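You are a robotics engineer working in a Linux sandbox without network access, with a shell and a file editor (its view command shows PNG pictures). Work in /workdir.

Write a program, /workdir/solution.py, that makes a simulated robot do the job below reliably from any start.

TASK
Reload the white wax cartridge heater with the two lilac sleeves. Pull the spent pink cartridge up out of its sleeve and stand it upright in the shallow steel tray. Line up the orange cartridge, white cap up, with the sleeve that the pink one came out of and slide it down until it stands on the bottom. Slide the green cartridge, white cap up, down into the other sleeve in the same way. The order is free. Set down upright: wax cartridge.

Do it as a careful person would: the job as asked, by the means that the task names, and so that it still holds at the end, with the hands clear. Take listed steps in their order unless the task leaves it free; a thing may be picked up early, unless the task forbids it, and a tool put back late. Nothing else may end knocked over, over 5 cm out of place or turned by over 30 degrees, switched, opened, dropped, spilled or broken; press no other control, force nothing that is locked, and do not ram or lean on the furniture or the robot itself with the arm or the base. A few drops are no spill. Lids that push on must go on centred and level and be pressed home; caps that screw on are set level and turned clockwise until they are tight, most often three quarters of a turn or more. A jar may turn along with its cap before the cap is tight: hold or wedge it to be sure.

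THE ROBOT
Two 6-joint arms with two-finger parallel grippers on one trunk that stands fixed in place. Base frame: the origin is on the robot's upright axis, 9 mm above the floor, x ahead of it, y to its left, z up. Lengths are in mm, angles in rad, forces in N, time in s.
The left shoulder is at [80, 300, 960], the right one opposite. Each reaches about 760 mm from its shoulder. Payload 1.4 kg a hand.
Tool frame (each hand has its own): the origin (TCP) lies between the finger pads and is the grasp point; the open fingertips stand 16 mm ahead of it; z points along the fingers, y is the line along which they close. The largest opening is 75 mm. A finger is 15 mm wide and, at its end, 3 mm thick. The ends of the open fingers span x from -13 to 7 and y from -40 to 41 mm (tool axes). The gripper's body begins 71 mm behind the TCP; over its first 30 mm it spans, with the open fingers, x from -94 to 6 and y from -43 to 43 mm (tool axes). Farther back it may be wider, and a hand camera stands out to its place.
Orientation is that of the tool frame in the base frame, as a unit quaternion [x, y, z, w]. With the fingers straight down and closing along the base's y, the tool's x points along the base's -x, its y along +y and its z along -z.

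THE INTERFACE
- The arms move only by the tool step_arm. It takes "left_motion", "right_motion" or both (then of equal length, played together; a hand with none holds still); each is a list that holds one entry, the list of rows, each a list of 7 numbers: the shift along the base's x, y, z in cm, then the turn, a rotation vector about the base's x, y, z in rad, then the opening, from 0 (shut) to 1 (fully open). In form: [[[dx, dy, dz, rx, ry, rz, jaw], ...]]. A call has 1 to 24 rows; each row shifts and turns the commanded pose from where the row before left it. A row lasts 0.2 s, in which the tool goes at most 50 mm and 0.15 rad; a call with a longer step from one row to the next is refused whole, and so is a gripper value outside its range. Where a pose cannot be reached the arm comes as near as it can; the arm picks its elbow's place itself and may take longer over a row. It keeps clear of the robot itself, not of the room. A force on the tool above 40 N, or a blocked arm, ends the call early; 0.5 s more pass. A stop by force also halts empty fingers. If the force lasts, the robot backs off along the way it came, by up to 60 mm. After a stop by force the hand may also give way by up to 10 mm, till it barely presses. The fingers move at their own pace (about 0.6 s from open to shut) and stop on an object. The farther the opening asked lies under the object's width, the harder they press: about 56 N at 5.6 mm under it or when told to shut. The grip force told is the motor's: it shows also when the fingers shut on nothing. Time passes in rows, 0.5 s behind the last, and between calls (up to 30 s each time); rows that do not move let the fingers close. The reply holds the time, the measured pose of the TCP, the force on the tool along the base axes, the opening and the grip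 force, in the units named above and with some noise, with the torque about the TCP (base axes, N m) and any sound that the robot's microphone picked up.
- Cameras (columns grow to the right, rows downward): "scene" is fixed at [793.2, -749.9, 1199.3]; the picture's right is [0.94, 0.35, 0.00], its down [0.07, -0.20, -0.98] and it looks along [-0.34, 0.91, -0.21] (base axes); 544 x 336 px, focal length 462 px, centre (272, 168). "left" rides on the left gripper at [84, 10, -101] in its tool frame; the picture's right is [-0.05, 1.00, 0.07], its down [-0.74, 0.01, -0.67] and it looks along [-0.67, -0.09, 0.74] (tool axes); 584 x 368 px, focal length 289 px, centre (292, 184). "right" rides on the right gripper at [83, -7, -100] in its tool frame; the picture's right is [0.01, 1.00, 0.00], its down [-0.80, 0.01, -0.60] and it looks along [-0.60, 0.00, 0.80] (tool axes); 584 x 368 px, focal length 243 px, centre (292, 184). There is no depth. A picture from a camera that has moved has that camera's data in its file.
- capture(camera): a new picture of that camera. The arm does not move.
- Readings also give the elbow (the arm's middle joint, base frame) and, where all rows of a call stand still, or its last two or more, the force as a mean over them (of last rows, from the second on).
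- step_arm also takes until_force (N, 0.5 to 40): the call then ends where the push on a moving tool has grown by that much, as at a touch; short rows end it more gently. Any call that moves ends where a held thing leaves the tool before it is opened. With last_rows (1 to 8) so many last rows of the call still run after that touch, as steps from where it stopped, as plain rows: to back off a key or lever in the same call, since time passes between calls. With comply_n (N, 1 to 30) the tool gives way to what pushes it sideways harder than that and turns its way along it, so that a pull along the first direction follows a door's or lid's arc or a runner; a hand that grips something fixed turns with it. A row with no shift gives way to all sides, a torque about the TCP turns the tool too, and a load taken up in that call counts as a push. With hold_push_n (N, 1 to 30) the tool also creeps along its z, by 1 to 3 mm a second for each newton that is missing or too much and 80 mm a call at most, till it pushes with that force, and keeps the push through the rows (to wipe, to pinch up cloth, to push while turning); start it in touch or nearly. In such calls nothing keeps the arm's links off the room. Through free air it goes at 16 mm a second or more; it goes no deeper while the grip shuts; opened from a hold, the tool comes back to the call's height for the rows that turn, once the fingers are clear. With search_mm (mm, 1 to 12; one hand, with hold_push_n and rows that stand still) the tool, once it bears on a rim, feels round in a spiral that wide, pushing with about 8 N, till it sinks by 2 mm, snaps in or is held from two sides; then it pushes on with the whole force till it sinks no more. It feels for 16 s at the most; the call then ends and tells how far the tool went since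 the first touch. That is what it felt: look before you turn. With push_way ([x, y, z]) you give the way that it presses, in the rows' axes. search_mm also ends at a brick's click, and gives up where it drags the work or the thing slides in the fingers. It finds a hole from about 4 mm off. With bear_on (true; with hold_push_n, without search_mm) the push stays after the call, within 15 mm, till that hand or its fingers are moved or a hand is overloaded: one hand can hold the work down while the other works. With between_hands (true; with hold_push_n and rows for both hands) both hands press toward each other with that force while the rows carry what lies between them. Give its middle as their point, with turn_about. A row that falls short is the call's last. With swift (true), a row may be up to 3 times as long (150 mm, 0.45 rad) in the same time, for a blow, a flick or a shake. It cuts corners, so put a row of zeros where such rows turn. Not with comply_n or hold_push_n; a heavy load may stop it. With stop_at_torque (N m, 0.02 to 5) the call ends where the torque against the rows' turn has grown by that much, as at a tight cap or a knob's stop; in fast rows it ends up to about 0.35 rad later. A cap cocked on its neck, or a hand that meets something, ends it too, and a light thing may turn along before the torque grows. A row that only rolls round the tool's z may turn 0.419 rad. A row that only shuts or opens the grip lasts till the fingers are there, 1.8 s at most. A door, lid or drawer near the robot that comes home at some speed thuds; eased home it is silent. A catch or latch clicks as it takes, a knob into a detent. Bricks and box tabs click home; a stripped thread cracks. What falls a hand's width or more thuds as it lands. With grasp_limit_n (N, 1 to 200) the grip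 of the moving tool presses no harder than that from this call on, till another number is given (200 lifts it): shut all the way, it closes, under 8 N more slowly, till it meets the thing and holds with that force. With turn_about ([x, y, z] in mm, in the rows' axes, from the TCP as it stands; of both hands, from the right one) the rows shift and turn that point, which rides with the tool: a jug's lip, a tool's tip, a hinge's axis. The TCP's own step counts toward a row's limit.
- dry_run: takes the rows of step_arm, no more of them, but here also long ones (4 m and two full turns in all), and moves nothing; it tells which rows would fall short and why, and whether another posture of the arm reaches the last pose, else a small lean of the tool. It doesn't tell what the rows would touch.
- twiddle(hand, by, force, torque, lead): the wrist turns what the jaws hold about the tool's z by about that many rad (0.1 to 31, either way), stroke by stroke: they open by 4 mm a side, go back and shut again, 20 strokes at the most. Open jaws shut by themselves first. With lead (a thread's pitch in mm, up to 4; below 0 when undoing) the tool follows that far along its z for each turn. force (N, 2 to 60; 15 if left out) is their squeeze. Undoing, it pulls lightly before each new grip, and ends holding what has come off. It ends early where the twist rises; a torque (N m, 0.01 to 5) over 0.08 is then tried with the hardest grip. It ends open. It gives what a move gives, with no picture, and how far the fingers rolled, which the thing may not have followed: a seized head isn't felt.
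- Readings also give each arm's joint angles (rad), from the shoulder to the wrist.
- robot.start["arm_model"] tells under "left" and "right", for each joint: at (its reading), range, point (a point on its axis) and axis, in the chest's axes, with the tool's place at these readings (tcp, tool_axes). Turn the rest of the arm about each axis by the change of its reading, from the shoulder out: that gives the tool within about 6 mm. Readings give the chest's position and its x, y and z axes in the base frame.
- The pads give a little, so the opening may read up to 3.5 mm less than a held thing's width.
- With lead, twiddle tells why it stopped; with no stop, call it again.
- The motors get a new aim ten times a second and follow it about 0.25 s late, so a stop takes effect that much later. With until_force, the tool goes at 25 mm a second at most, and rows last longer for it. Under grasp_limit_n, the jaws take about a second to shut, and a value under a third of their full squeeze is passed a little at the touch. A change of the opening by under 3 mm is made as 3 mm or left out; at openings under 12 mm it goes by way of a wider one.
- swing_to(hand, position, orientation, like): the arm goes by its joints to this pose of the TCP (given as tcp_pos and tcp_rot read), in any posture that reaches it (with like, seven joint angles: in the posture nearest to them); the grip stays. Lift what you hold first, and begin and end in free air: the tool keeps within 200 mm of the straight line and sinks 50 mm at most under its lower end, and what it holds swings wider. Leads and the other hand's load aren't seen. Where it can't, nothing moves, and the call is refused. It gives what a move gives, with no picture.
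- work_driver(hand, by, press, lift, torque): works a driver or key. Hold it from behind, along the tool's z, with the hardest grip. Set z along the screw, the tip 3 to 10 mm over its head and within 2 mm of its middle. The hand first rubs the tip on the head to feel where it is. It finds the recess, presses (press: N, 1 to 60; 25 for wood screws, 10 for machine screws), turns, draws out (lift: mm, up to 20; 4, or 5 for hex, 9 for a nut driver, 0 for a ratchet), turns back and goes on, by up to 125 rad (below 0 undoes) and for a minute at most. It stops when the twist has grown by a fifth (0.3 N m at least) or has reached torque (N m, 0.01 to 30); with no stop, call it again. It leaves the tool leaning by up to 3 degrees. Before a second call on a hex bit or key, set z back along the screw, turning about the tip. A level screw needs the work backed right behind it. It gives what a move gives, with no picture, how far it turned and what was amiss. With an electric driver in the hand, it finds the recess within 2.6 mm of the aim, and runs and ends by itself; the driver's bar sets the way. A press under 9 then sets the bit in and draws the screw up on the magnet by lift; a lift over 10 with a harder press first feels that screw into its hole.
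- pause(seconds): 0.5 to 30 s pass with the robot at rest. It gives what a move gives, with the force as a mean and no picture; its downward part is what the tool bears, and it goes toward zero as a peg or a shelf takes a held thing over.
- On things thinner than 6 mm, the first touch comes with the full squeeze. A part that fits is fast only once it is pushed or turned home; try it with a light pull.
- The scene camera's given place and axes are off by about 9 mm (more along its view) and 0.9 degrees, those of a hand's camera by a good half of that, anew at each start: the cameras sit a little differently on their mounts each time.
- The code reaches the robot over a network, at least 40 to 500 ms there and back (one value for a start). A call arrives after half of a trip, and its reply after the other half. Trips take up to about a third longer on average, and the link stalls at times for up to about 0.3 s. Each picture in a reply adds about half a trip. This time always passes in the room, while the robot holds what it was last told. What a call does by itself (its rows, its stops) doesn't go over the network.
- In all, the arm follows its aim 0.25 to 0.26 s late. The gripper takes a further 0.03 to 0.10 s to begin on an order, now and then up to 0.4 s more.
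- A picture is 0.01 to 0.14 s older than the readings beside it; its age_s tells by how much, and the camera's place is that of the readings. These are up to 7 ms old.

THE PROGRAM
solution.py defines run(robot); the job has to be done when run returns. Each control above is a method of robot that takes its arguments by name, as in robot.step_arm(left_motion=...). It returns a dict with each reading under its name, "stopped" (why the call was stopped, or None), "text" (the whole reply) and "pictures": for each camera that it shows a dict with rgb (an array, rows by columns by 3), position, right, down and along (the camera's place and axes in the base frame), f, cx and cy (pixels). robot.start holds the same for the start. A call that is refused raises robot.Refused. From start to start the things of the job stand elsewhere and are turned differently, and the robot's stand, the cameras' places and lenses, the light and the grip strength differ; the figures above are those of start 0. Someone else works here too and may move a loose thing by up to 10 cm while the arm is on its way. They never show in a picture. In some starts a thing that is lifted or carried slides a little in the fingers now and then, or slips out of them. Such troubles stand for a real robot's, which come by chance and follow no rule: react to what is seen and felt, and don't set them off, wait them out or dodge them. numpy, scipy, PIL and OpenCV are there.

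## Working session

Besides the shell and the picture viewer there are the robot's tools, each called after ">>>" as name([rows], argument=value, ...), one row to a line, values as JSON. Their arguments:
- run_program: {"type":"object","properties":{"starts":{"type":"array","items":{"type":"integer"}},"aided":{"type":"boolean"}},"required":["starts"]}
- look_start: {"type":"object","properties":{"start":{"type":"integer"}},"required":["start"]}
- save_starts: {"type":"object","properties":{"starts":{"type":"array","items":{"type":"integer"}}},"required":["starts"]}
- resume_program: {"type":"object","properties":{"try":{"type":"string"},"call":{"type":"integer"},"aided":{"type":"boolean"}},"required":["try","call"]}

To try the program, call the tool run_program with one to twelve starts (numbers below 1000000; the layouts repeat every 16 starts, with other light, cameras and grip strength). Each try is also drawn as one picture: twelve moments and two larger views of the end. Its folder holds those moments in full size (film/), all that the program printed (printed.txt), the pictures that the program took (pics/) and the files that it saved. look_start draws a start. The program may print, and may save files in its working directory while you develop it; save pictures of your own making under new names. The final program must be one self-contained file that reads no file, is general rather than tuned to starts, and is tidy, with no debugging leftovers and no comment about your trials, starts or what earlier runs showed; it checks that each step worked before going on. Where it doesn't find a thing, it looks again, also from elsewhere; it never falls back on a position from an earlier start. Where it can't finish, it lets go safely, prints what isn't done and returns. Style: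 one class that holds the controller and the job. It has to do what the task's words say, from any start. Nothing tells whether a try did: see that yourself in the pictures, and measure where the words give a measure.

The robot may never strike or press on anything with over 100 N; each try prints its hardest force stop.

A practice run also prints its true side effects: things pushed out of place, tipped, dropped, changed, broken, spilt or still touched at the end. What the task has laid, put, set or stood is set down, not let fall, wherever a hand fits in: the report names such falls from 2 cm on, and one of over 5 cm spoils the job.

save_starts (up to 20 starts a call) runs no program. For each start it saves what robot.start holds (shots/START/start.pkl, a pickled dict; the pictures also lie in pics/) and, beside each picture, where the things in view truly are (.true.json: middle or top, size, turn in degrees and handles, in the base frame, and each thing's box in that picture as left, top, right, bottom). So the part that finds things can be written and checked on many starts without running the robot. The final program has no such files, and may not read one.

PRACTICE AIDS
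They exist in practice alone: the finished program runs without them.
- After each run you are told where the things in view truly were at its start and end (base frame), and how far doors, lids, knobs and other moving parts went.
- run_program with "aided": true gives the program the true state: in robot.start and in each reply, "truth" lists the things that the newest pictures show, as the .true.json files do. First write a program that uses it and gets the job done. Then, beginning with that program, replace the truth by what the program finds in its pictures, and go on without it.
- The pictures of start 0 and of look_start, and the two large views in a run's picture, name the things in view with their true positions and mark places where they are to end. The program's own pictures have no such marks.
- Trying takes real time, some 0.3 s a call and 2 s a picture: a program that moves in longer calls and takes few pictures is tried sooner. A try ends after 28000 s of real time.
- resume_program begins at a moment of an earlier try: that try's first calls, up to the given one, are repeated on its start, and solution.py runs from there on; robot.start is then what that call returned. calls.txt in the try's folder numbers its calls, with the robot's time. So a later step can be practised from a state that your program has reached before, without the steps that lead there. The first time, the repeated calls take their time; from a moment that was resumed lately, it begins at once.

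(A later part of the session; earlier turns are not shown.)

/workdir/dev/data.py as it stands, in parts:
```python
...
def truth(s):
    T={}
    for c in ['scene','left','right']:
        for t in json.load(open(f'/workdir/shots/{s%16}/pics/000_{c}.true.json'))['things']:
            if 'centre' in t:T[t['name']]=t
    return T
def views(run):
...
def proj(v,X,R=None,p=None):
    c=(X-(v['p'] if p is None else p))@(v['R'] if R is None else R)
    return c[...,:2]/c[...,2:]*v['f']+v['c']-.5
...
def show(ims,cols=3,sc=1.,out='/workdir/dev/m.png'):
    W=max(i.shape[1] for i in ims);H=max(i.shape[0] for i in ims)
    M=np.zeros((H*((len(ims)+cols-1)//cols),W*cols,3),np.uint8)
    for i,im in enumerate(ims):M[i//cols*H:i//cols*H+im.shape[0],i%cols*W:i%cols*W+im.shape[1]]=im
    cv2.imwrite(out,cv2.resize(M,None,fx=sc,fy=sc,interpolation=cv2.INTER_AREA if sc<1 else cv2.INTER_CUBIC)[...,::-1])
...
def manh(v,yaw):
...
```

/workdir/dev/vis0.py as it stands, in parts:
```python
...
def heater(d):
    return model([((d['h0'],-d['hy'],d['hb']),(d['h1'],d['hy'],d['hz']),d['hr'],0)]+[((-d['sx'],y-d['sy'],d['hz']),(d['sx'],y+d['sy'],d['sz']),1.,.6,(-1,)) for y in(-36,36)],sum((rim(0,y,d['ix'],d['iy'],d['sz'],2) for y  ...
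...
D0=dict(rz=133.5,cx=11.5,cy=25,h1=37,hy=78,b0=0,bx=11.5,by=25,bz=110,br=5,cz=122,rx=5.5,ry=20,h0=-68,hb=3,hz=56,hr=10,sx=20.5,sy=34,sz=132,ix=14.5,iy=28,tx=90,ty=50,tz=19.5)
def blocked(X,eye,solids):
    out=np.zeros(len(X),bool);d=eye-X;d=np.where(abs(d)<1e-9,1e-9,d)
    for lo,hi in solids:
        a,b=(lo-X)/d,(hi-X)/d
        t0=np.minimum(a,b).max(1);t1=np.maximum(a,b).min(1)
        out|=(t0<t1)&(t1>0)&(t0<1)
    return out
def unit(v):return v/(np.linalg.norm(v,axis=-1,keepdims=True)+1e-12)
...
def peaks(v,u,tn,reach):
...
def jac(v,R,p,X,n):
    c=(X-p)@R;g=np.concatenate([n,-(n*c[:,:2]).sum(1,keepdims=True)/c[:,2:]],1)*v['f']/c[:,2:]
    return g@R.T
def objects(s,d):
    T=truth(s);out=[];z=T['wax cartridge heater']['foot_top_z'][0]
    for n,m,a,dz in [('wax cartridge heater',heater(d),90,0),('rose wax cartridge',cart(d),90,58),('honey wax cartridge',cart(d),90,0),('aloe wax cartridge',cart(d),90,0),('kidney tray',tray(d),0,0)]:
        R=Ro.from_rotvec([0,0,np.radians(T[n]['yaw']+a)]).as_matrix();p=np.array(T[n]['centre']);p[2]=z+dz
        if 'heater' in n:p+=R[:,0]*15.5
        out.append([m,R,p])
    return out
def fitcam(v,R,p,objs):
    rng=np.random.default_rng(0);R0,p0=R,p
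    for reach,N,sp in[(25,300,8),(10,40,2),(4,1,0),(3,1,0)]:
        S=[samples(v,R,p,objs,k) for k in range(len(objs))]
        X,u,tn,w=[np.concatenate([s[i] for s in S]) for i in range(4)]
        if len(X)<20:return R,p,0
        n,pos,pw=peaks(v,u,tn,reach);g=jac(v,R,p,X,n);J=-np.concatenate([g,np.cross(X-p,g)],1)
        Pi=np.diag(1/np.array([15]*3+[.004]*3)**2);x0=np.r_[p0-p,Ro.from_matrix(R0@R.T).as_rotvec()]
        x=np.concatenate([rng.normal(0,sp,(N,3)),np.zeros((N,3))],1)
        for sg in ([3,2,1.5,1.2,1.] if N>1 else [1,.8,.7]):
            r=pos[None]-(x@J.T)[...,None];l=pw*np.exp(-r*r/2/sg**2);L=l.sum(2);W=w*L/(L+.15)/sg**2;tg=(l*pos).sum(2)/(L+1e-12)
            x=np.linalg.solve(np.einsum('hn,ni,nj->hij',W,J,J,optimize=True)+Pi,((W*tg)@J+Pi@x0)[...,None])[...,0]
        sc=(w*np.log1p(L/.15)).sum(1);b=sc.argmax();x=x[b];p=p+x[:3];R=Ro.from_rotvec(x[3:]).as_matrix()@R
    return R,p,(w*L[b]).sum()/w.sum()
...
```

View /workdir/dev/m.png

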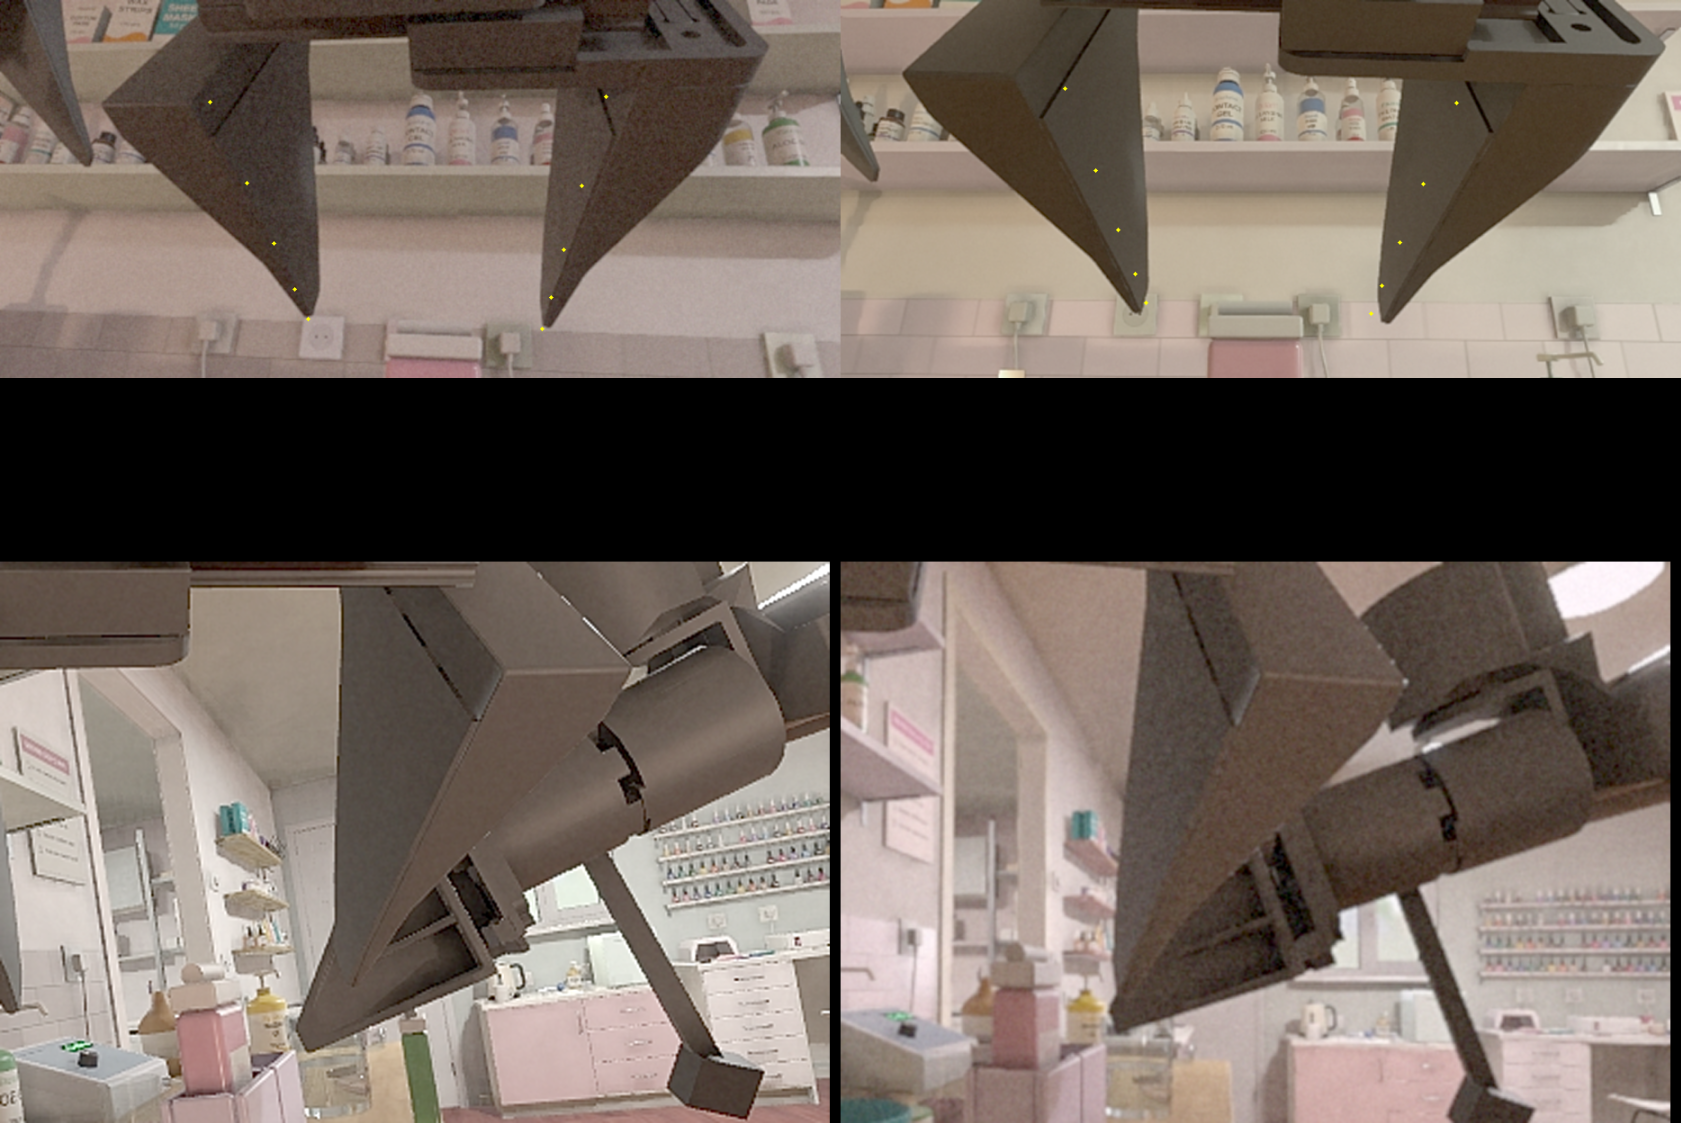

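>>> save_starts(starts=[16,17,18,19,20,21,22,23,24,25,26,27,28,29,30,31,32,33,34,35])

```text
shots/16: start.pkl, pics/000_scene.true.json, pics/000_right.true.json, pics/000_left.true.json
shots/17: start.pkl, pics/000_scene.true.json, pics/000_right.true.json, pics/000_left.true.json
shots/18: start.pkl, pics/000_scene.true.json, pics/000_right.true.json, pics/000_left.true.json
shots/19: start.pkl, pics/000_scene.true.json, pics/000_right.true.json, pics/000_left.true.json
shots/20: start.pkl, pics/000_scene.true.json, pics/000_right.true.json, pics/000_left.true.json
shots/21: start.pkl, pics/000_scene.true.json, pics/000_right.true.json, pics/000_left.true.json
shots/22: start.pkl, pics/000_scene.true.json, pics/000_right.true.json, pics/000_left.true.json
shots/23: start.pkl, pics/000_scene.true.json, pics/000_right.true.json, pics/000_left.true.json
shots/24: start.pkl, pics/000_scene.true.json, pics/000_right.true.json, pics/000_left.true.json
shots/25: start.pkl, pics/000_scene.true.json, pics/000_right.true.json, pics/000_left.true.json
shots/26: start.pkl, pics/000_scene.true.json, pics/000_right.true.json, pics/000_left.true.json
shots/27: start.pkl, pics/000_scene.true.json, pics/000_right.true.json, pics/000_left.true.json
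shots/28: start.pkl, pics/000_scene.true.json, pics/000_right.true.json, pics/000_left.true.json
shots/29: start.pkl, pics/000_scene.true.json, pics/000_right.true.json, pics/000_left.true.json
shots/30: start.pkl, pics/000_scene.true.json, pics/000_right.true.json, pics/000_left.true.json
shots/31: start.pkl, pics/000_scene.true.json, pics/000_right.true.json, pics/000_left.true.json
shots/32: start.pkl, pics/000_scene.true.json, pics/000_right.true.json, pics/000_left.true.json
shots/33: start.pkl, pics/000_scene.true.json, pics/000_right.true.json, pics/000_left.true.json
shots/34: start.pkl, pics/000_scene.true.json, pics/000_right.true.json, pics/000_left.true.json
shots/35: start.pkl, pics/000_scene.true.json, pics/000_right.true.json, pics/000_left.true.json
```

```bash
cd /workdir/dev; cat >> data.py <<'E'
def start_views(s):
    r=pickle.load(open(f'/workdir/shots/{s}/start.pkl','rb'));out={}
    for h,p in r['pictures'].items():
        R=np.stack([p['right'],p['down'],p['along']],1);U,_,V=np.linalg.svd(R)
        v=dict(h=h,rgb=p['rgb'],R=U@V,p=np.array(p['position']),f=p['f'],c=np.array([p['cx'],p['cy']]),r=r,i=0)
        if h!='scene':v['tp']=np.array(r[h+'_tcp_pos']);v['tR']=Ro.from_quat(r[h+'_tcp_rot']).as_matrix();v['open']=r[h+'_opening']
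        out[h]=v
    return out
E
cat > t6.py <<'E'
from vis0 import *
np.set_printoptions(suppress=True,linewidth=200)
v=[v for v in views(f'/workdir/runs/004_start12') if v['h']=='right'][-2]
def totool(v):v['Rc']=v['tR'].T@v['R'];v['pc']=v['tR'].T@(v['p']-v['tp']);v['Rf'],v['pf'],v['f0']=v['Rc'],v['pc'],v['f']
totool(v);P=[]
for u,ax,val in[((556,105),1,37.5),((542,300),1,37.5),((550,326),0,7),((590,272),0,7),((690,180),0,6)]:
    u=np.array([584,368])-np.array(u)/1.44;d=v['Rc']@np.r_[(u-v['c'])/v['f'],1];val*=-1 if ax==1 else 1
    P.append((v['pc']+d*(val-v['pc'][ax])/d[ax])*[1,-1,1])
P=np.array(P);print(P.round(1))
V=[v for s in range(36) for h,v in start_views(s).items() if h!='scene']
for v in V:totool(v)
seg=[(0,1,14),(2,3,4),(3,4,10)];Wt=np.zeros((28,5));k=0;Dw=np.zeros((28,5))
for a,b,n in seg:
    for t in(np.arange(n)+.7)/(n+.4):Wt[k,a]=1-t;Wt[k,b]=t;Dw[k,a]=-1;Dw[k,b]=1;k+=1
Wt=np.tile(Wt,(2,1));Dw=np.tile(Dw,(2,1));S=np.repeat([[1,1,1],[1,-1,1]],28,0)
Pi=np.diag(1/np.array([5]*3+[.01]*3+[.007])**2);rng=np.random.default_rng(0)
def lin(v,reach):
    R,p=v['Rf'],v['pf'];X=Wt@P*S;u=proj(v,X,R,p);tn=unit(proj(v,X+unit(Dw@P*S),R,p)-u)
    n,pos,pw=peaks(v,u,tn,reach);g=jac(v,R,p,X,n)
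    return pos,pw,g,np.concatenate([-g,-np.cross(X-p,g),((u-v['c'])*n).sum(1)[:,None]],1),np.r_[v['pc']-p,Ro.from_matrix(v['Rc']@R.T).as_rotvec(),v['f0']/v['f']-1]
def app(v,x):v['pf']=v['pf']+x[:3];v['Rf']=Ro.from_rotvec(x[3:6]).as_matrix()@v['Rf'];v['f']*=1+x[6]
for rep in range(2):
  for v in V:
    v['Rf'],v['pf'],v['f']=v['Rc'],v['pc'],v['f0']
    for reach,N,sp in[(45,600,5),(10,40,1),(4,1,0)]:
        pos,pw,g,J,x0=lin(v,reach);x=np.concatenate([rng.normal(0,sp,(N,3)),np.zeros((N,4))],1)
        for sg in [4,3,2,1.5,1.2,1.]:
            r=pos[None]-(x@J.T)[...,None];l=pw*np.exp(-r*r/2/sg**2);L=l.sum(2);W=L/(L+.15)/sg**2;tg=(l*pos).sum(2)/(L+1e-12)
            x=np.linalg.solve(np.einsum('hn,ni,nj->hij',W,J,J,optimize=True)+Pi,((W*tg)@J+Pi@x0)[...,None])[...,0]
        b=L.sum(1).argmax();app(v,x[b]);v['q']=L[b].mean()
  for it in range(8):
    n=15+7*len(V);H=np.zeros((n,n));b=np.zeros(n)
    for j,v in enumerate(V):
        pos,pw,g,J,x0=lin(v,4);l=pw*np.exp(-pos**2/2);L=l.sum(1);W=L/(L+.15)*4;tg=(l*pos).sum(1)/(L+1e-12);v['q']=L.mean()
        J=np.concatenate([(Wt[:,:,None]*(g*S)[:,None]).reshape(-1,15),J],1);i=15+7*j+np.arange(7);ii=np.r_[0:15,i]
        H[np.ix_(ii,ii)]+=J.T@(J*W[:,None]);b[ii]+=J.T@(W*tg);H[np.ix_(i,i)]+=Pi;b[i]+=Pi@x0
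    H[range(15),range(15)]+=.3;H[1,1]+=1e6
    x=np.linalg.solve(H,b);P+=x[:15].reshape(5,3)
    for j,v in enumerate(V):app(v,x[15+7*j:22+7*j])
  print(P.round(2),np.sort([v['q'] for v in V]).round(2)[:12])
E=np.array([v['pf']-v['pc'] for v in V]);print(E.mean(0),E.std(0),abs(E).max(0),E[::2].mean(0),E[1::2].mean(0))
ims=[]
for v in sorted(V,key=lambda v:v['q'])[:6]:
    im=(255*(v['rgb']/255)**.6).astype(np.uint8)
    for u in proj(v,Wt@P*S,v['Rf'],v['pf']):cv2.circle(im,tuple(np.round(u).astype(int)),1,(0,255,255),-1)
    ims.append(im[::-1,::-1][:260])
show(ims,3,.9)
E
time python3 t6.py
```

```text
[[-35.7  37.5 -35.6]
 [ -2.5  37.5  11.8]
 [  7.   39.   11.8]
 [  7.   44.9 -13.6]
 [  6.   58.3 -42.1]]
[[-40.5   37.5  -34.71]
 [ -0.25  35.46   9.94]
 [  9.62  37.63  11.75]
 [  9.95  42.65 -17.37]
 [ 10.27  53.67 -44.35]] [0.95 0.95 0.95 0.95 0.95 0.96 0.96 0.96 0.96 0.96 0.96 0.96]
[[-42.13  37.5  -37.34]
 [  0.09  35.32   9.62]
 [  9.89  37.41  11.72]
 [ 10.22  42.5  -17.72]
 [ 10.58  53.38 -44.46]] [0.94 0.94 0.95 0.95 0.95 0.95 0.95 0.95 0.95 0.95 0.95 0.95]
[ 0.00775123 -0.31641612  0.04427527] [4.40805234 3.03167876 5.03654517] [11.07485383  9.27454914 12.31672218] [-0.86694238  0.30105395  0.64625627] [ 0.88244484 -0.93388618 -0.55770573]
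real	0m4.654s
user	0m7.905s
sys	0m0.347s
```

View /workdir/dev/m.png

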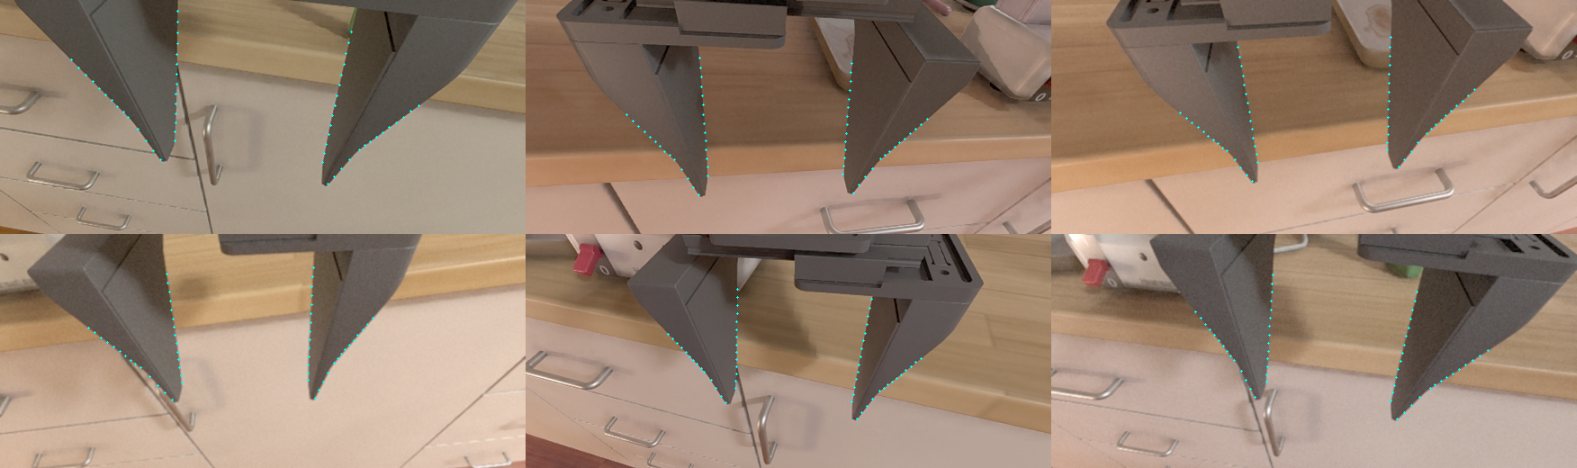

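```bash
cd /workdir/dev; sed -i 's/H\[1,1\]+=1e6/H[1,1]+=1e6;H[4,4]+=1e6/' t6.py; python3 t6.py | tail -6
sed -i "s/^D0=dict(.*/D0=dict(rz=133.5,cx=11.4,cy=24.9,h1=36.8,hy=77.9,b0=.4,bx=11.2,by=24.8,bz=112,br=5,cz=124,rx=5.4,ry=20,h0=-67.8,hb=4.2,hz=58,hr=11,sx=20.1,sy=34,sz=132,ix=17.6,iy=29,tx=90.6,ty=50.5,tz=19.4)/" vis0.py
cat > t7.py <<'E'
from vis0 import *
np.set_printoptions(suppress=True,linewidth=200)
ALL,O,d=pickle.load(open('all2.pkl','rb'))
items=[(v,O[s]) for s in ALL for v in ALL[s]]
for s in range(36):
    v=start_views(s)['scene'];objs=objects(s,D0);T=truth(s)
    R,p,q=fitcam(v,manh(v,np.radians(T['wax cartridge heater']['yaw']+90))[0],v['p'],objs);v['Rf'],v['pf']=R,p;items.append((v,objs))
rng=np.random.default_rng(0);img=np.full((800,1700,3),255,np.uint8);cols=[(150,100,255),(255,50,150),(255,140,0),(0,160,0),(90,90,90),(140,90,40),(0,200,255)]
for v,objs in items:
    p=v['pf'];med={}
    for k in range(7):
        m,Rk,pk=objs[[0,1,2,3,4,2,0][k]];eye=(p-pk)@Rk;U=rng.uniform(-1,1,(60,3))
        if k==0:X=U*[0,28,25]+[np.sign(eye[0])*20.5,36,95]
        elif k<4:X=np.concatenate([U*[0,18,5]+[np.sign(eye[0])*11.5,0,101]]*(abs(eye[0])>.3*abs(eye[1])).item()+[U*[7,0,15]+[0,np.sign(eye[1])*25,90]]*(abs(eye[1])>.5*abs(eye[0])).item())
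        elif k==4:X=U*[70,35,0]+[0,0,19]
        elif k==5:X=U*[50,90,0]
        else:X=U*[18,60,0]+[-42,0,58.5]
        X=X@Rk.T+pk;ok=((X-p)@v['Rf'])[:,2]>20
        for m2,R2,p2 in objs:ok&=~blocked((X-p2)@R2,(p-p2)@R2,m2.solids)
        u=np.round(proj(v,X,v['Rf'],p)).astype(int);H,W=v['rgb'].shape[:2];ok&=(u[:,0]>4)&(u[:,0]<W-5)&(u[:,1]>4)&(u[:,1]<H-5);u=u[ok];u=u[v['M'][u[:,1],u[:,0]]==0]
        if len(u)<10:continue
        g=np.log(v['rgb'][u[:,1],u[:,0]]+8.);med[k]=np.median(np.stack([g[:,0]-g[:,1],g[:,1]-g[:,2]],1),0)
    g=np.log(v['rgb']+8.).reshape(-1,3);ref=np.median(np.stack([g[:,0]-g[:,1],g[:,1]-g[:,2]],1),0)
    for k,c in med.items():
        for off,cc in((0,c),(850,c-ref)):cv2.circle(img,(int(off+400+cc[0]*350),int(600-cc[1]*350)),3,cols[k],-1 if v['h']=='scene' else 1)
for off in(0,850):
    for t in np.arange(-1,1.6,.25):
        cv2.line(img,(off,int(600-t*350)),(off+840,int(600-t*350)),(0,0,0) if t==0 else (210,210,210))
        if t<1.3:cv2.line(img,(int(off+400+t*350),0),(int(off+400+t*350),800),(0,0,0) if t==0 else (210,210,210))
show([img],1,.75)
E
python3 t7.py
```

```text
[[-39.34  37.5  -33.01]
 [ -6.45  37.5   14.5 ]
 [  6.6   40.05  12.38]
 [  9.31  43.06 -16.51]
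 [ 11.74  52.37 -44.93]] [0.94 0.95 0.95 0.95 0.95 0.96 0.96 0.96 0.96 0.96 0.96 0.96]
[ 0.00124492 -0.32592774 -0.00080788] [4.2555889  3.03493068 5.27697499] [10.92872926  9.48590786 12.67873741] [-0.87869831  0.16228302  0.61343181] [ 0.88118815 -0.8141385  -0.61504756]
```

View /workdir/dev/m.png

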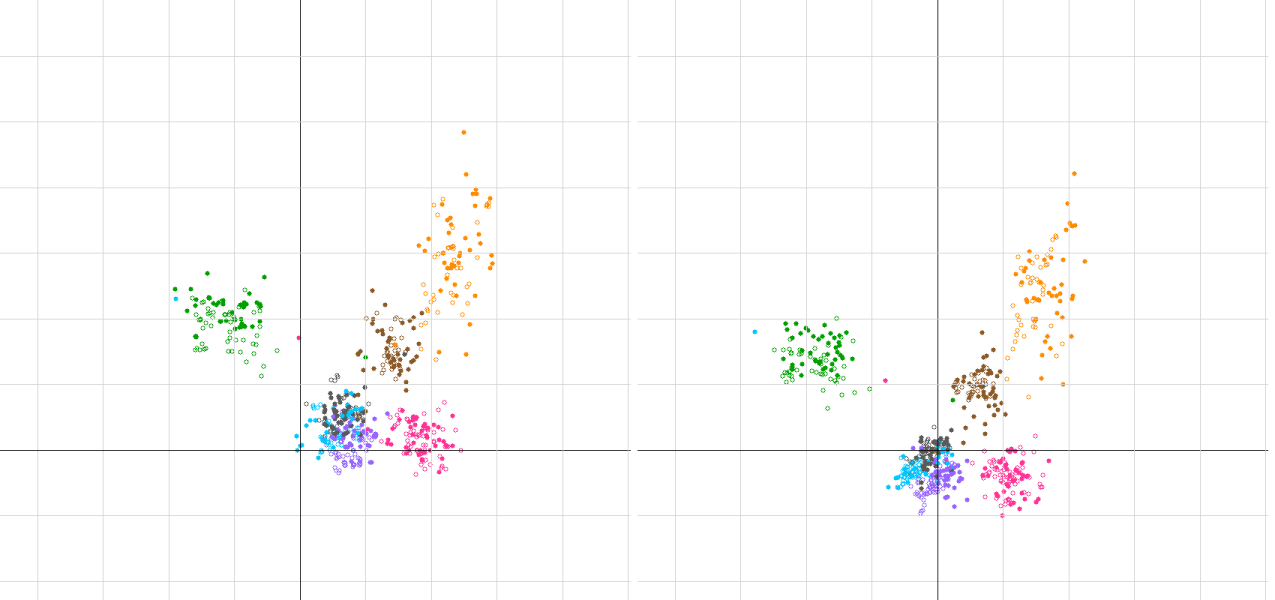

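```bash
cd /workdir/dev; cat > p1_geometry.py <<'E'
"""Reload the two-sleeve wax cartridge heater.

The arms' readings are some degrees off, so the work is steered by sight. One Kalman filter holds
the errors of arms and cameras and the poses of the things. Each picture feeds it with the
directions of the room's straight lines and with the things' outlines, fitted to its edges.
A cartridge that no single grasp can take to its goal is stood on a bare spot and taken anew.

Poses are 4 x 4 matrices, lengths mm, angles rad. The world frame lies on the robot's upright axis
at the height of the counter top, with its axes along the room's walls.
"""
import itertools
from types import SimpleNamespace as Record

import cv2
import numpy as np
from numpy.linalg import inv, norm
from scipy.spatial.transform import Rotation

DEG = np.pi / 180
X, Y, Z = np.eye(3)
HANDS = ("left", "right")
OTHER = {"left": "right", "right": "left"}
SIDE = {"left": 1, "right": -1}

# The arm. Its joints are: swing, shoulder, elbow, wrist pitch, wrist yaw, roll.
ARM_ROOT = np.array([60.0, 300.0, 960.0])
SHOULDER_OFFSET, UPPER_ARM, FOREARM, WRIST_LINK, ELBOW_KINK = 20.0, 264.0, 252.25, 74.0, 0.2402
WRIST_IN_TOOL = np.array([-44.0, 0.0, -166.3])
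JOINT_LOW = np.array([-1.6, -1.2, ELBOW_KINK + 0.3, -1.52, -1.42, -2.04])
JOINT_HIGH = np.array([1.6, 2.0, 2.8, 1.52, 1.42, 2.04])
JOINT_MIDDLE = np.array([0.0, 0.3, 1.5, 0.4, 0.0, 0.0])
JOINT_DRAG = np.array([0.17, 0.42, 0.42, 0.38, 0.22, 0.22]) * DEG  # lag behind the aim by friction
FULL_OPENING = 75.0
FINGER_OUTLINE = np.array([[-39.3, 37.5, -33.0], [-6.5, 37.5, 14.5], [6.6, 40.0, 12.4],
                           [9.3, 43.1, -16.5], [11.7, 52.4, -44.9]])
FINGER_HULL = np.array([[7, 0, 16], [7, 3, 14], [-7, 0, 16], [9, 6, -16], [12, 16, -45],
                        [12, 24, -66], [-88, 0, -70], [-50, 30, -66]], float)
# Balls (x, y, z, radius) that cover a finger (y from its pad) and the gripper's body.
FINGER_BALLS = np.array([[0, 0, 9, 8], [-3, -1, -8, 10], [-7, -1, -28, 16], [-10, 2, -52, 22],
                         [-42, 2, -50, 22], [-74, 0, -68, 21]], float)
GRIPPER_BALLS = np.array([[x, y, -85, 29] for x in (-20, -68) for y in (-22, 22)]
                         + [[-44, 0, -125, 36], [-44, 0, -166, 42]], float)

# The things. Each has its origin under its middle; the heater's lies between the sleeves.
CARTRIDGES = ("pink", "orange", "green")
THICK, WIDE, TALL = 23.0, 50.0, 133.5
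SLEEVE_Y, SLEEVE_FLOOR, SLEEVE_RIM = 36.0, 58.0, 132.0
TRAY_FLOOR, TRAY_INSIDE = 3.0, np.array([83.0, 43.0])
CARTRIDGE_BALLS = np.array([[0, y, z, 14] for y in (-15, 0, 15) for z in (11, 38, 65, 92, 120)], float)
GRASP_HEIGHT = 101.0
GRIP_FORCE = 40.0

# The part of the counter that is searched and mapped, and the height allowed for unknown things.
AREA_LOW, AREA_HIGH, CELL = np.array([360.0, -700.0]), np.array([900.0, 700.0]), 5.0
CLUTTER_HEIGHT = 165.0


# ---------------------------------------------------------------- poses

def unit(v):
    return v / (norm(v, axis=-1, keepdims=True) + 1e-12)


def dot(a, b):
    return (a * b).sum(-1)


def ramp(value, low, high):
    return np.clip((value - low) / (high - low), 0, 1)


def frame(x, y, z, origin):
    """Pose(s) from three axes and an origin."""
    top = np.stack(np.broadcast_arrays(x, y, z, origin), -1)
    return np.concatenate([top, np.broadcast_to([0, 0, 0, 1.0], top.shape[:-2] + (1, 4))], -2)


def pose(at=(0, 0, 0), turn=(0, 0, 0)):
    """Pose(s) from a position and a rotation vector."""
    turn = np.array(turn, float)
    axes = Rotation.from_rotvec(turn.reshape(-1, 3)).as_matrix().reshape(turn.shape + (3,))
    return frame(axes[..., 0], axes[..., 1], axes[..., 2], np.asarray(at, float))


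def nudged(poses, step):
    """Pose(s) shifted by step[:3] and turned in place by step[3:6]."""
    out = pose(turn=step[..., 3:6]) @ poses
    out[..., :3, 3] = poses[..., :3, 3] + step[..., :3]
    return out


def gap(start, end):
    """The step that nudges start to end."""
    turn = end[..., :3, :3] @ np.swapaxes(start[..., :3, :3], -1, -2)
    vector = Rotation.from_matrix(turn.reshape(-1, 3, 3)).as_rotvec().reshape(turn.shape[:-1])
    return np.concatenate([end[..., :3, 3] - start[..., :3, 3], vector], -1)


def raised(poses, height):
    return pose(height * Z) @ poses


def carry(poses, points):
    """Points (n x 3) given in the pose's frame, in the frame of its parent."""
    return points @ np.swapaxes(poses[..., :3, :3], -1, -2) + poses[..., None, :3, 3]


def pointing(at, heading, pitch):
    """Tool pose with level jaws whose fingers point toward heading and down by pitch."""
    return (pose(at, np.multiply.outer(heading, Z))
            @ pose(turn=np.multiply.outer(np.add(pitch, np.pi / 2), Y)))


def tilt(poses):
    return np.arccos(np.clip(poses[..., 2, 2], -1, 1))


def box_distance(points, low, high):
    """Distance of points from a box, below zero inside it."""
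    beyond = np.maximum(low - points, points - high)
    return norm(np.maximum(beyond, 0), axis=-1) + np.minimum(beyond.max(-1), 0)


def box_hides(points, eye, low, high):
    """Whether a box lies between each point and the eye."""
    ray = eye - points + 1e-9
    first, second = (low - points) / ray, (high - points) / ray
    enter, leave = np.minimum(first, second).max(-1), np.maximum(first, second).min(-1)
    return (enter < leave) & (leave > 0) & (enter < 1)


# ---------------------------------------------------------------- the arm

def forward(hand, joints):
    """The tool's pose in the base frame, and the places of shoulder, elbow, wrist and its motor."""
    swing, shoulder, elbow, pitch, yaw, roll = np.moveaxis(joints[..., None], -2, 0)
    out = np.cos(swing) * X + np.sin(swing) * Y
    across = np.cross(Z, out)
    upper, fore, link = (np.sin(lean) * out + np.cos(lean) * Z for lean in
                         (shoulder, shoulder + elbow - ELBOW_KINK, shoulder + elbow + pitch))
    at_shoulder = ARM_ROOT * [1, SIDE[hand], 1] + SHOULDER_OFFSET * out
    at_elbow = at_shoulder + UPPER_ARM * upper
    at_wrist = at_elbow + FOREARM * fore
    centre = at_wrist + WRIST_LINK * link
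    under = np.cross(across, link)
    z = np.cos(yaw) * link + np.sin(yaw) * across
    x = np.cos(roll) * under + np.sin(roll) * np.cross(z, under)
    tool = frame(x, np.cross(z, x), z, centre - WRIST_IN_TOOL[0] * x - WRIST_IN_TOOL[2] * z)
    return tool, (at_shoulder, at_elbow, at_wrist, centre - 52 * under)


def backward(hand, tool):
    """Joint angles for tool pose(s) in the base frame; the elbow is straight where out of reach."""
    x, z = tool[..., :3, 0], tool[..., :3, 2]
    centre = carry(tool, WRIST_IN_TOOL[None])[..., 0, :] - ARM_ROOT * [1, SIDE[hand], 1]
    out = unit(centre * [1, 1, 0])
    across = np.cross(Z, out)
    link = unit(z - dot(z, across)[..., None] * across)
    span = centre - SHOULDER_OFFSET * out - WRIST_LINK * link
    cosine = (dot(span, span) - UPPER_ARM ** 2 - FOREARM ** 2) / (2 * UPPER_ARM * FOREARM)
    bend = np.arccos(np.clip(cosine, -1, 1))
    shoulder = (np.arctan2(dot(span, out), span[..., 2])
                - np.arctan2(FOREARM * np.sin(bend), UPPER_ARM + FOREARM * np.cos(bend)))
    under = np.cross(across, link)
    return np.stack([np.arctan2(out[..., 1], out[..., 0]), shoulder, bend + ELBOW_KINK,
                     np.arctan2(dot(link, out), link[..., 2]) % (2 * np.pi) - shoulder - bend,
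                     np.arcsin(np.clip(dot(z, across), -1, 1)),
                     np.arctan2(dot(np.cross(under, x), z), dot(under, x))], -1)


def joint_room(joints):
    """How far the joints are from the nearest of their limits, below zero beyond them."""
    return np.minimum(joints - JOINT_LOW, JOINT_HIGH - joints).min(-1)


def along(stops, shares):
    """Joint angles at the given shares of the way through a list of stops."""
    stops = np.asarray(stops)
    way = np.r_[0, np.cumsum(norm(np.diff(stops, axis=0) * [2, 2, 2, 1, 1, 1], axis=1) + 1e-9)]
    return np.stack([np.interp(shares * way[-1], way, joint) for joint in stops.T], -1)


# ---------------------------------------------------------------- shapes

def box_edges(low, high, rounding, crease, tinted, without=()):
    """The edges of a rounded box; without names the level ones to omit (-1 lower, 1 upper)."""
    middle, half = np.add(high, low) / 2, np.subtract(high, low) / 2
    radius, axes = np.broadcast_to(rounding, 3), np.eye(3)
    for k, i, j in ((0, 1, 2), (1, 0, 2), (2, 0, 1)):
        reach = (half[k] - max(radius[i], radius[j], 1)) * axes[k]
        for si, sj in itertools.product((-1, 1), repeat=2):
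            if reach[k] > 1 and not (j == 2 and sj in without):
                first, second = si * axes[i], sj * axes[j]
                core = middle + (half - radius[k]) * (first + second)
                yield core - reach, core + reach, first, second, radius[k], crease, tinted


def ring_edges(middle, half_x, half_y, corner, weight, tinted, on_walls=False):
    """A level rectangle drawn on a top face (colour inside) or round the walls (colour below)."""
    half = np.array([half_x, half_y, 0])
    for out in (X, Y, -X, -Y):
        way = np.cross(out, Z) if on_walls else np.cross(Z, out)
        core, reach, face = middle + out * half, way * (half - corner), out if on_walls else Z
        yield core - reach, core + reach, face, face, 0, weight, tinted


def wall_spots(middle, half_x, half_y, on_x_walls, on_y_walls):
    """Spots (place, normal) on the walls of a box, from their (sideways, height) coordinates."""
    for sign in (-1, 1):
        yield from ((middle + np.array([sign * half_x, s, z]), sign * X) for s, z in on_x_walls)
        yield from ((middle + np.array([s, sign * half_y, z]), sign * Y) for s, z in on_y_walls)


def shape(edges, spots=(), boxes=(), roughness=0.3):
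    """A thing's model: its edges, spots that have its colour, and boxes (low, high, rounding)."""
    fields = ("start", "end", "first", "second", "radius", "crease", "tinted")
    spots = np.array(list(spots), float).reshape(-1, 2, 3)
    return Record(**{name: np.array(column, float) for name, column in zip(fields, zip(*edges))},
                  spots=spots[:, 0], normals=spots[:, 1], roughness=roughness,
                  boxes=[(np.array(low, float), np.array(high, float), r) for low, high, r in boxes])


def cartridge_shape():
    edges = [*box_edges((-11.2, -24.8, 0.4), (11.2, 24.8, 112), 5, 0, True, (1,)),
             *ring_edges(112 * Z, 11.4, 24.9, 3, 1, True, on_walls=True),
             *box_edges((-11.4, -24.9, 112), (11.4, 24.9, 124), 1, 0.6, False, (-1,)),
             *box_edges((-5.4, -20, 120), (5.4, 20, TALL), (0.5, 5.4, 0.5), 0, False, (-1,))]
    spots = wall_spots(0, THICK / 2, WIDE / 2, list(itertools.product((-14, 0, 14), (9, 16, 97, 104))),
                       [(0, z) for z in range(12, 105, 13)])
    return shape(edges, spots, [((-THICK / 2, -WIDE / 2, 0), (THICK / 2, WIDE / 2, 112), 6),
                                ((-THICK / 2, -WIDE / 2, 112), (THICK / 2, WIDE / 2, 124), 1.5),
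                                ((-5.5, -20, 120), (5.5, 20, TALL), 6)])


def heater_shape():
    base = (-67.8, -77.9, 4.2), (36.8, 77.9, SLEEVE_FLOOR), 11
    switch = (-98, 36, 8), (-68, 64, 48), 30
    edges, boxes = list(box_edges(*base, 0, True)), [base, switch]
    spots = list(wall_spots(-15.5 * X, 52.5, 78, [(-55, 35), (-30, 40), (20, 22)], [(-25, 32), (25, 32)]))
    spots += [((-42, y, SLEEVE_FLOOR), Z) for y in (-50, -17, 17, 50)]
    for y in (-SLEEVE_Y, SLEEVE_Y):
        boxes.append(((-20.1, y - 34, SLEEVE_FLOOR), (20.1, y + 34, SLEEVE_RIM), 1))
        edges += [*box_edges(*boxes[-1], 0.6, True, (-1,)),
                  *ring_edges(np.array([0, y, SLEEVE_RIM]), 17.6, 29, 4, 0.3, False)]
        spots += wall_spots(y * Y, 20.2, 34.2, list(itertools.product((-18, 18), (78, 115))),
                            [(0, 78), (0, 115)])
    return shape(edges, spots, boxes)


def tray_shape():
    edges = list(ring_edges(19.4 * Z, 90.6, 50.5, 14, 1, True))
    spots = [((x, y, 19), Z) for x in (-72, -45, 45, 72) for y in (-34, 0, 34)]
    return shape(edges, spots, [((-90, -50, 0), (90, 50, 20), 12)], roughness=1.2)


def fingers_shape():
    return shape([(*(FINGER_OUTLINE[i:i + 2] * [1, side, 1]), X, X, 0, 1, False)
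                  for side in (-1, 1) for i in (0, 2, 3)], roughness=0.15)
E
cat > p2_vision.py <<'E'


# ---------------------------------------------------------------- pictures

def camera_pose(picture):
    left, _, right = np.linalg.svd(np.stack([picture[k] for k in ("right", "down", "along")], 1))
    return frame(*(left @ right).T, np.asarray(picture["position"], float))


def new_view(camera, picture):
    """A picture made ready for measuring: logarithms make it independent of the exposure."""
    rgb = np.ascontiguousarray(picture["rgb"], np.uint8)
    log = np.log(rgb.astype(np.float32) + 12)
    mix = np.array([[0.3, 1.2, 0.4], [0.5, -1.2, 0.4], [0.2, 0, -0.8]], np.float32)
    return Record(camera=camera, rgb=rgb, size=np.array(rgb.shape[1::-1]), told_focal=picture["f"],
                  centre=np.array([picture["cx"], picture["cy"]]) - 0.5, tints={}, ridges=None,
                  signal=cv2.GaussianBlur(log @ mix, (0, 0), 0.6), seen=set(),
                  chroma=cv2.GaussianBlur(log[..., :2] - log[..., 1:], (0, 0), 0.8))


def colour_maps(chroma, wood):
    """How well each pixel fits each colour of the job, judged against the counter's wood."""
    red, yellow = np.moveaxis(chroma - wood.astype(np.float32), -1, 0)
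    green = ramp(yellow - red, 0.18, 0.32) * ramp(-red, 0.25, 0.38) * ramp(yellow, -0.32, -0.22)
    pink = ramp(red - yellow, 0.18, 0.28) * ramp(-yellow, 0.08, 0.16) * ramp(red, -0.14, -0.04)
    return {"orange": ramp(red + 0.6 * yellow, 0.08, 0.2) * ramp(red, 0.02, 0.1) * ramp(yellow, -0.12, -0.02),
            "green": green, "pink": pink,
            "pale": ramp(-red - yellow, 0.12, 0.24) * ramp(-red, 0.0, 0.07) * ramp(red, -0.55, -0.42),
            "wood": ramp(np.hypot(red, 0.8 * yellow), 0.15, 0.09)}


def project(view, points):
    """Pixels of points given in the camera's frame."""
    return points[..., :2] / np.maximum(points[..., 2:], 1) * view.focal + view.centre


def read(image, pixels, *channel):
    column = np.clip(np.rint(pixels[..., 0]), 0, image.shape[1] - 1).astype(int)
    row = np.clip(np.rint(pixels[..., 1]), 0, image.shape[0] - 1).astype(int)
    return image[(row, column, *channel)]


def in_sight(view, points):
    """Whether points in the camera's frame lie in the picture and not behind the robot."""
    pixels = project(view, points)
    return ((pixels > 3).all(-1) & (pixels < view.size - 4).all(-1) & (points[..., 2] > 25)
            & (points[..., 2] < read(view.robot_depth, pixels)))


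def unhidden(view, points, solids):
    """Like in_sight, and behind none of the solids (pose in the camera's frame, shape) either."""
    free = in_sight(view, points)
    for place, model in solids:
        back = inv(place)
        local = carry(back, points)
        for low, high, rounding in model.boxes:
            inset = 0.3 * rounding + 0.2
            free &= ~box_hides(local, back[:3, 3], low + inset, high - inset)
    return free


def room_lines(view):
    """Straight lines off the robot: the normals of their planes through the lens, and lengths."""
    grey = cv2.cvtColor(view.rgb, cv2.COLOR_RGB2GRAY)
    found = cv2.createLineSegmentDetector().detect(
        cv2.convertScaleAbs(grey, alpha=140 / max(np.percentile(grey, 70), 1)))[0]
    ends = np.zeros((0, 2, 2)) if found is None else found.reshape(-1, 2, 2).astype(float)
    length = norm(ends[:, 1] - ends[:, 0], axis=1)
    keep = (length > 14) & (read(cv2.erode(view.robot_depth, np.ones((15, 15))), ends.mean(1)) > 5000)
    rays = np.concatenate([(ends - view.centre) / view.focal, np.ones((len(ends), 2, 1))], 2)[keep]
    return unit(np.cross(rays[:, 0], rays[:, 1])), length[keep]


def square_up(normals, length, axes, slack):
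    """Turn a camera's axes till the lines run along the room: axes, information, support."""
    for width in np.geomspace(max(slack, 0.8 * DEG), 0.45 * DEG, 10):
        turned = normals @ axes.T
        way = np.eye(3)[abs(turned).argmin(1)]
        miss, slope = dot(turned, way), np.cross(turned, way)
        weight = length * np.exp(-0.5 * miss ** 2 / (width ** 2 + (0.3 / length) ** 2))
        information = slope.T @ (slope * weight[:, None]) + np.eye(3)
        axes = Rotation.from_rotvec(-inv(information) @ slope.T @ (weight * miss)).as_matrix() @ axes
    return axes, information / 0.045 ** 2, weight.sum()


def edge_weights(model, eye):
    """Which edges are on the silhouette seen from eye(s), and how well each edge should show."""
    toward = eye[..., None, :] - (model.start + model.end) / 2
    first, second = (dot(toward, face) > model.radius for face in (model.first, model.second))
    return first ^ second, (first ^ second) + model.crease * (first & second)


def spread(counts):
    """For so many evenly spaced samples on each edge: their edge and their share of its length."""
    edge = np.repeat(np.arange(len(counts)), counts)
    return edge, ((np.arange(len(edge)) - (np.cumsum(counts) - counts)[edge] + 0.5) / counts[edge])[:, None]


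def outline(view, model, place, solids):
    """Visible samples of a model's edges, with their outward normals in the picture."""
    eye = inv(place)[:3, 3]
    silhouette, weight = edge_weights(model, eye)
    way, bisector = unit(model.end - model.start), unit(model.first + model.second)
    grazing = unit(np.cross(way, eye - model.start))
    grazing *= np.sign(dot(grazing, bisector))[:, None]
    bulge = np.where(silhouette[:, None], grazing, bisector) * model.radius[:, None]
    outward = np.where(silhouette[:, None], grazing, np.cross(way, bisector))
    length = view.focal * norm(np.cross(unit(eye - model.start), unit(eye - model.end)), axis=1)
    edge, share = spread(np.clip(np.rint(length / 7), 0, 14).astype(int) * (weight > 0))
    points = carry(place, (model.start + bulge)[edge] + share * (model.end - model.start)[edge])
    free = unhidden(view, points, [*solids, (place, model)])
    points, edge = points[free], edge[free]
    pixels = project(view, points)
    normal = unit(project(view, points + way[edge] @ place[:3, :3].T) - pixels)[:, ::-1] * [-1, 1]
    normal[dot(normal, project(view, points + outward[edge] @ place[:3, :3].T) - pixels) < 0] *= -1
    return Record(points=points, pixels=pixels, normal=normal, weight=weight[edge], edge=edge,
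                  tinted=model.tinted[edge])


def colour_step(inside, outside):
    """How far an edge with these shares of a thing's colour on its sides can be the thing's rim."""
    return 0.15 + 0.85 * inside * (1 - 0.5 * outside)


def edges_near(view, samples, tint, reach):
    """The five strongest edges along each sample's normal: their offsets and strengths."""
    steps = np.arange(-reach - 1, reach + 1.1, 0.5)
    line = samples.pixels[:, None] + samples.normal[:, None] * steps[:, None]
    sideways = (samples.normal[:, ::-1] * [-1, 1])[:, None]
    profile = np.mean([cv2.remap(view.signal, (line + k * sideways).astype(np.float32), None, cv2.INTER_LINEAR,
                                 borderMode=cv2.BORDER_REPLICATE) for k in range(-3, 4)], 0)
    slope = norm(profile[:, 2:] - profile[:, :-2], axis=2)
    before, here, after = slope[:, :-2], slope[:, 1:-1], slope[:, 2:]
    strength = ((here > before) & (here >= after)) * here ** 2 / (here ** 2 + 0.025 ** 2)
    strength *= here / (cv2.dilate(here, np.ones((1, 11))) + 1e-9)
    if tint is not None:
        step = 2.2 * samples.normal[:, None]
        fits = colour_step(read(tint, line[:, 2:-2] - step), read(tint, line[:, 2:-2] + step))
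        strength *= np.where(samples.tinted[:, None], fits, 0.7)
    offset = steps[2:-2] + 0.25 * np.clip((before - after) / np.minimum(before - 2 * here + after, -1e-9), -1, 1)
    best = np.argsort(-strength, 1)[:, :5]
    return np.take_along_axis(offset, best, 1), np.take_along_axis(strength, best, 1)


def fit_outline(view, model, tint, place, prior, solids, rng):
    """Fit a model, expected at place in the camera's frame, to the picture's edges.

    The unknowns are a nudge of that place and the focal length's relative error; prior is their
    covariance. Returns None if too little of the thing is in view.
    """
    step, scatter, stiffness = np.zeros(7), prior, inv(prior)
    lens = Record(**vars(view))
    for tries, widths in ((160, (3, 2, 1.4, 1)), (60, (2, 1.4, 1)), (1, (1, 0.8, 0.7)), (1, (0.7, 0.7))):
        here, lens.focal = nudged(place, step), view.focal * (1 + step[6])
        samples = outline(lens, model, here, solids)
        if samples.weight.sum() < 9:
            return None
        points, normal, depth = samples.points, samples.normal, samples.points[:, 2:]
        shift = np.c_[normal, -dot(normal, points[:, :2] / depth)] * lens.focal / depth
        slope = np.c_[shift, np.cross(points - here[:3, 3], shift), dot(samples.pixels - view.centre, normal)]
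        reach = np.clip(3 * np.sqrt(dot(slope @ scatter, slope).max()) + 3, 4, 50) if tries > 1 else 4
        offset, strength = edges_near(lens, samples, tint, int(reach))
        # The samples of one edge share most of their error, so together they count as about two.
        shared = 0.35 ** 2 + (model.roughness * lens.focal / depth[:, 0]) ** 2
        trust = samples.weight / (0.1 + shared * np.bincount(samples.edge)[samples.edge] / 2)
        moves = rng.standard_normal((tries, 7)) @ np.linalg.cholesky(scatter).T
        moves *= np.linspace(0, 1.6, tries)[:, None] ** 0.5
        for width in (*widths, None):
            votes = strength * np.exp(-0.5 * ((offset - (moves @ slope.T)[..., None]) / (width or widths[-1])) ** 2)
            support = votes.sum(2)
            if width:
                weighted = slope.T * (trust * support / (support + 0.1))[:, None]
                information = weighted @ slope
                pull = weighted @ (dot(votes, offset) / (support + 1e-12))[..., None]
                moves = np.linalg.solve(information + stiffness, pull - (stiffness @ step)[:, None])[..., 0]
        surprise = dot((step + moves) @ stiffness, step + moves)
        best = np.argmax(np.log1p(support / 0.1) @ samples.weight - surprise)
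        step, scatter = step + moves[best], scatter / 3
    spots = carry(here, model.spots)
    shown = (dot(model.normals @ here[:3, :3].T, unit(spots)) < -0.25) & unhidden(lens, spots, [*solids, (here, model)])
    colour = read(tint, project(lens, spots[shown])).mean() if shown.any() else 0.5
    match = np.average(support[best] / (support[best] + 0.1), weights=samples.weight)
    return Record(step=step, covariance=inv(information[best] + stiffness), match=match, colour=colour,
                  count=samples.weight.sum(), surprise=surprise[best])


def ridge_maps(view):
    """For eight directions, how much of an edge with that normal lies near each pixel."""
    if view.ridges is None:
        smooth = cv2.GaussianBlur(view.signal, (0, 0), 0.7)
        dx, dy = (cv2.Sobel(smooth, cv2.CV_32F, *order, scale=1 / 8) for order in ((1, 0), (0, 1)))
        power = [((dx * float(np.cos(a)) + dy * float(np.sin(a))) ** 2).sum(2) for a in np.arange(8) * np.pi / 8]
        view.ridges = np.stack([cv2.GaussianBlur(power[k] / (power[k] + 5 * power[k - 4] + 0.025 ** 2), (0, 0), 1)
                                for k in range(8)], 2)
    return view.ridges


def colour_scores(view, model, tint, places):
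    """For many places in the camera's frame, the share of the model's spots that have its colour."""
    spots = carry(places, model.spots)
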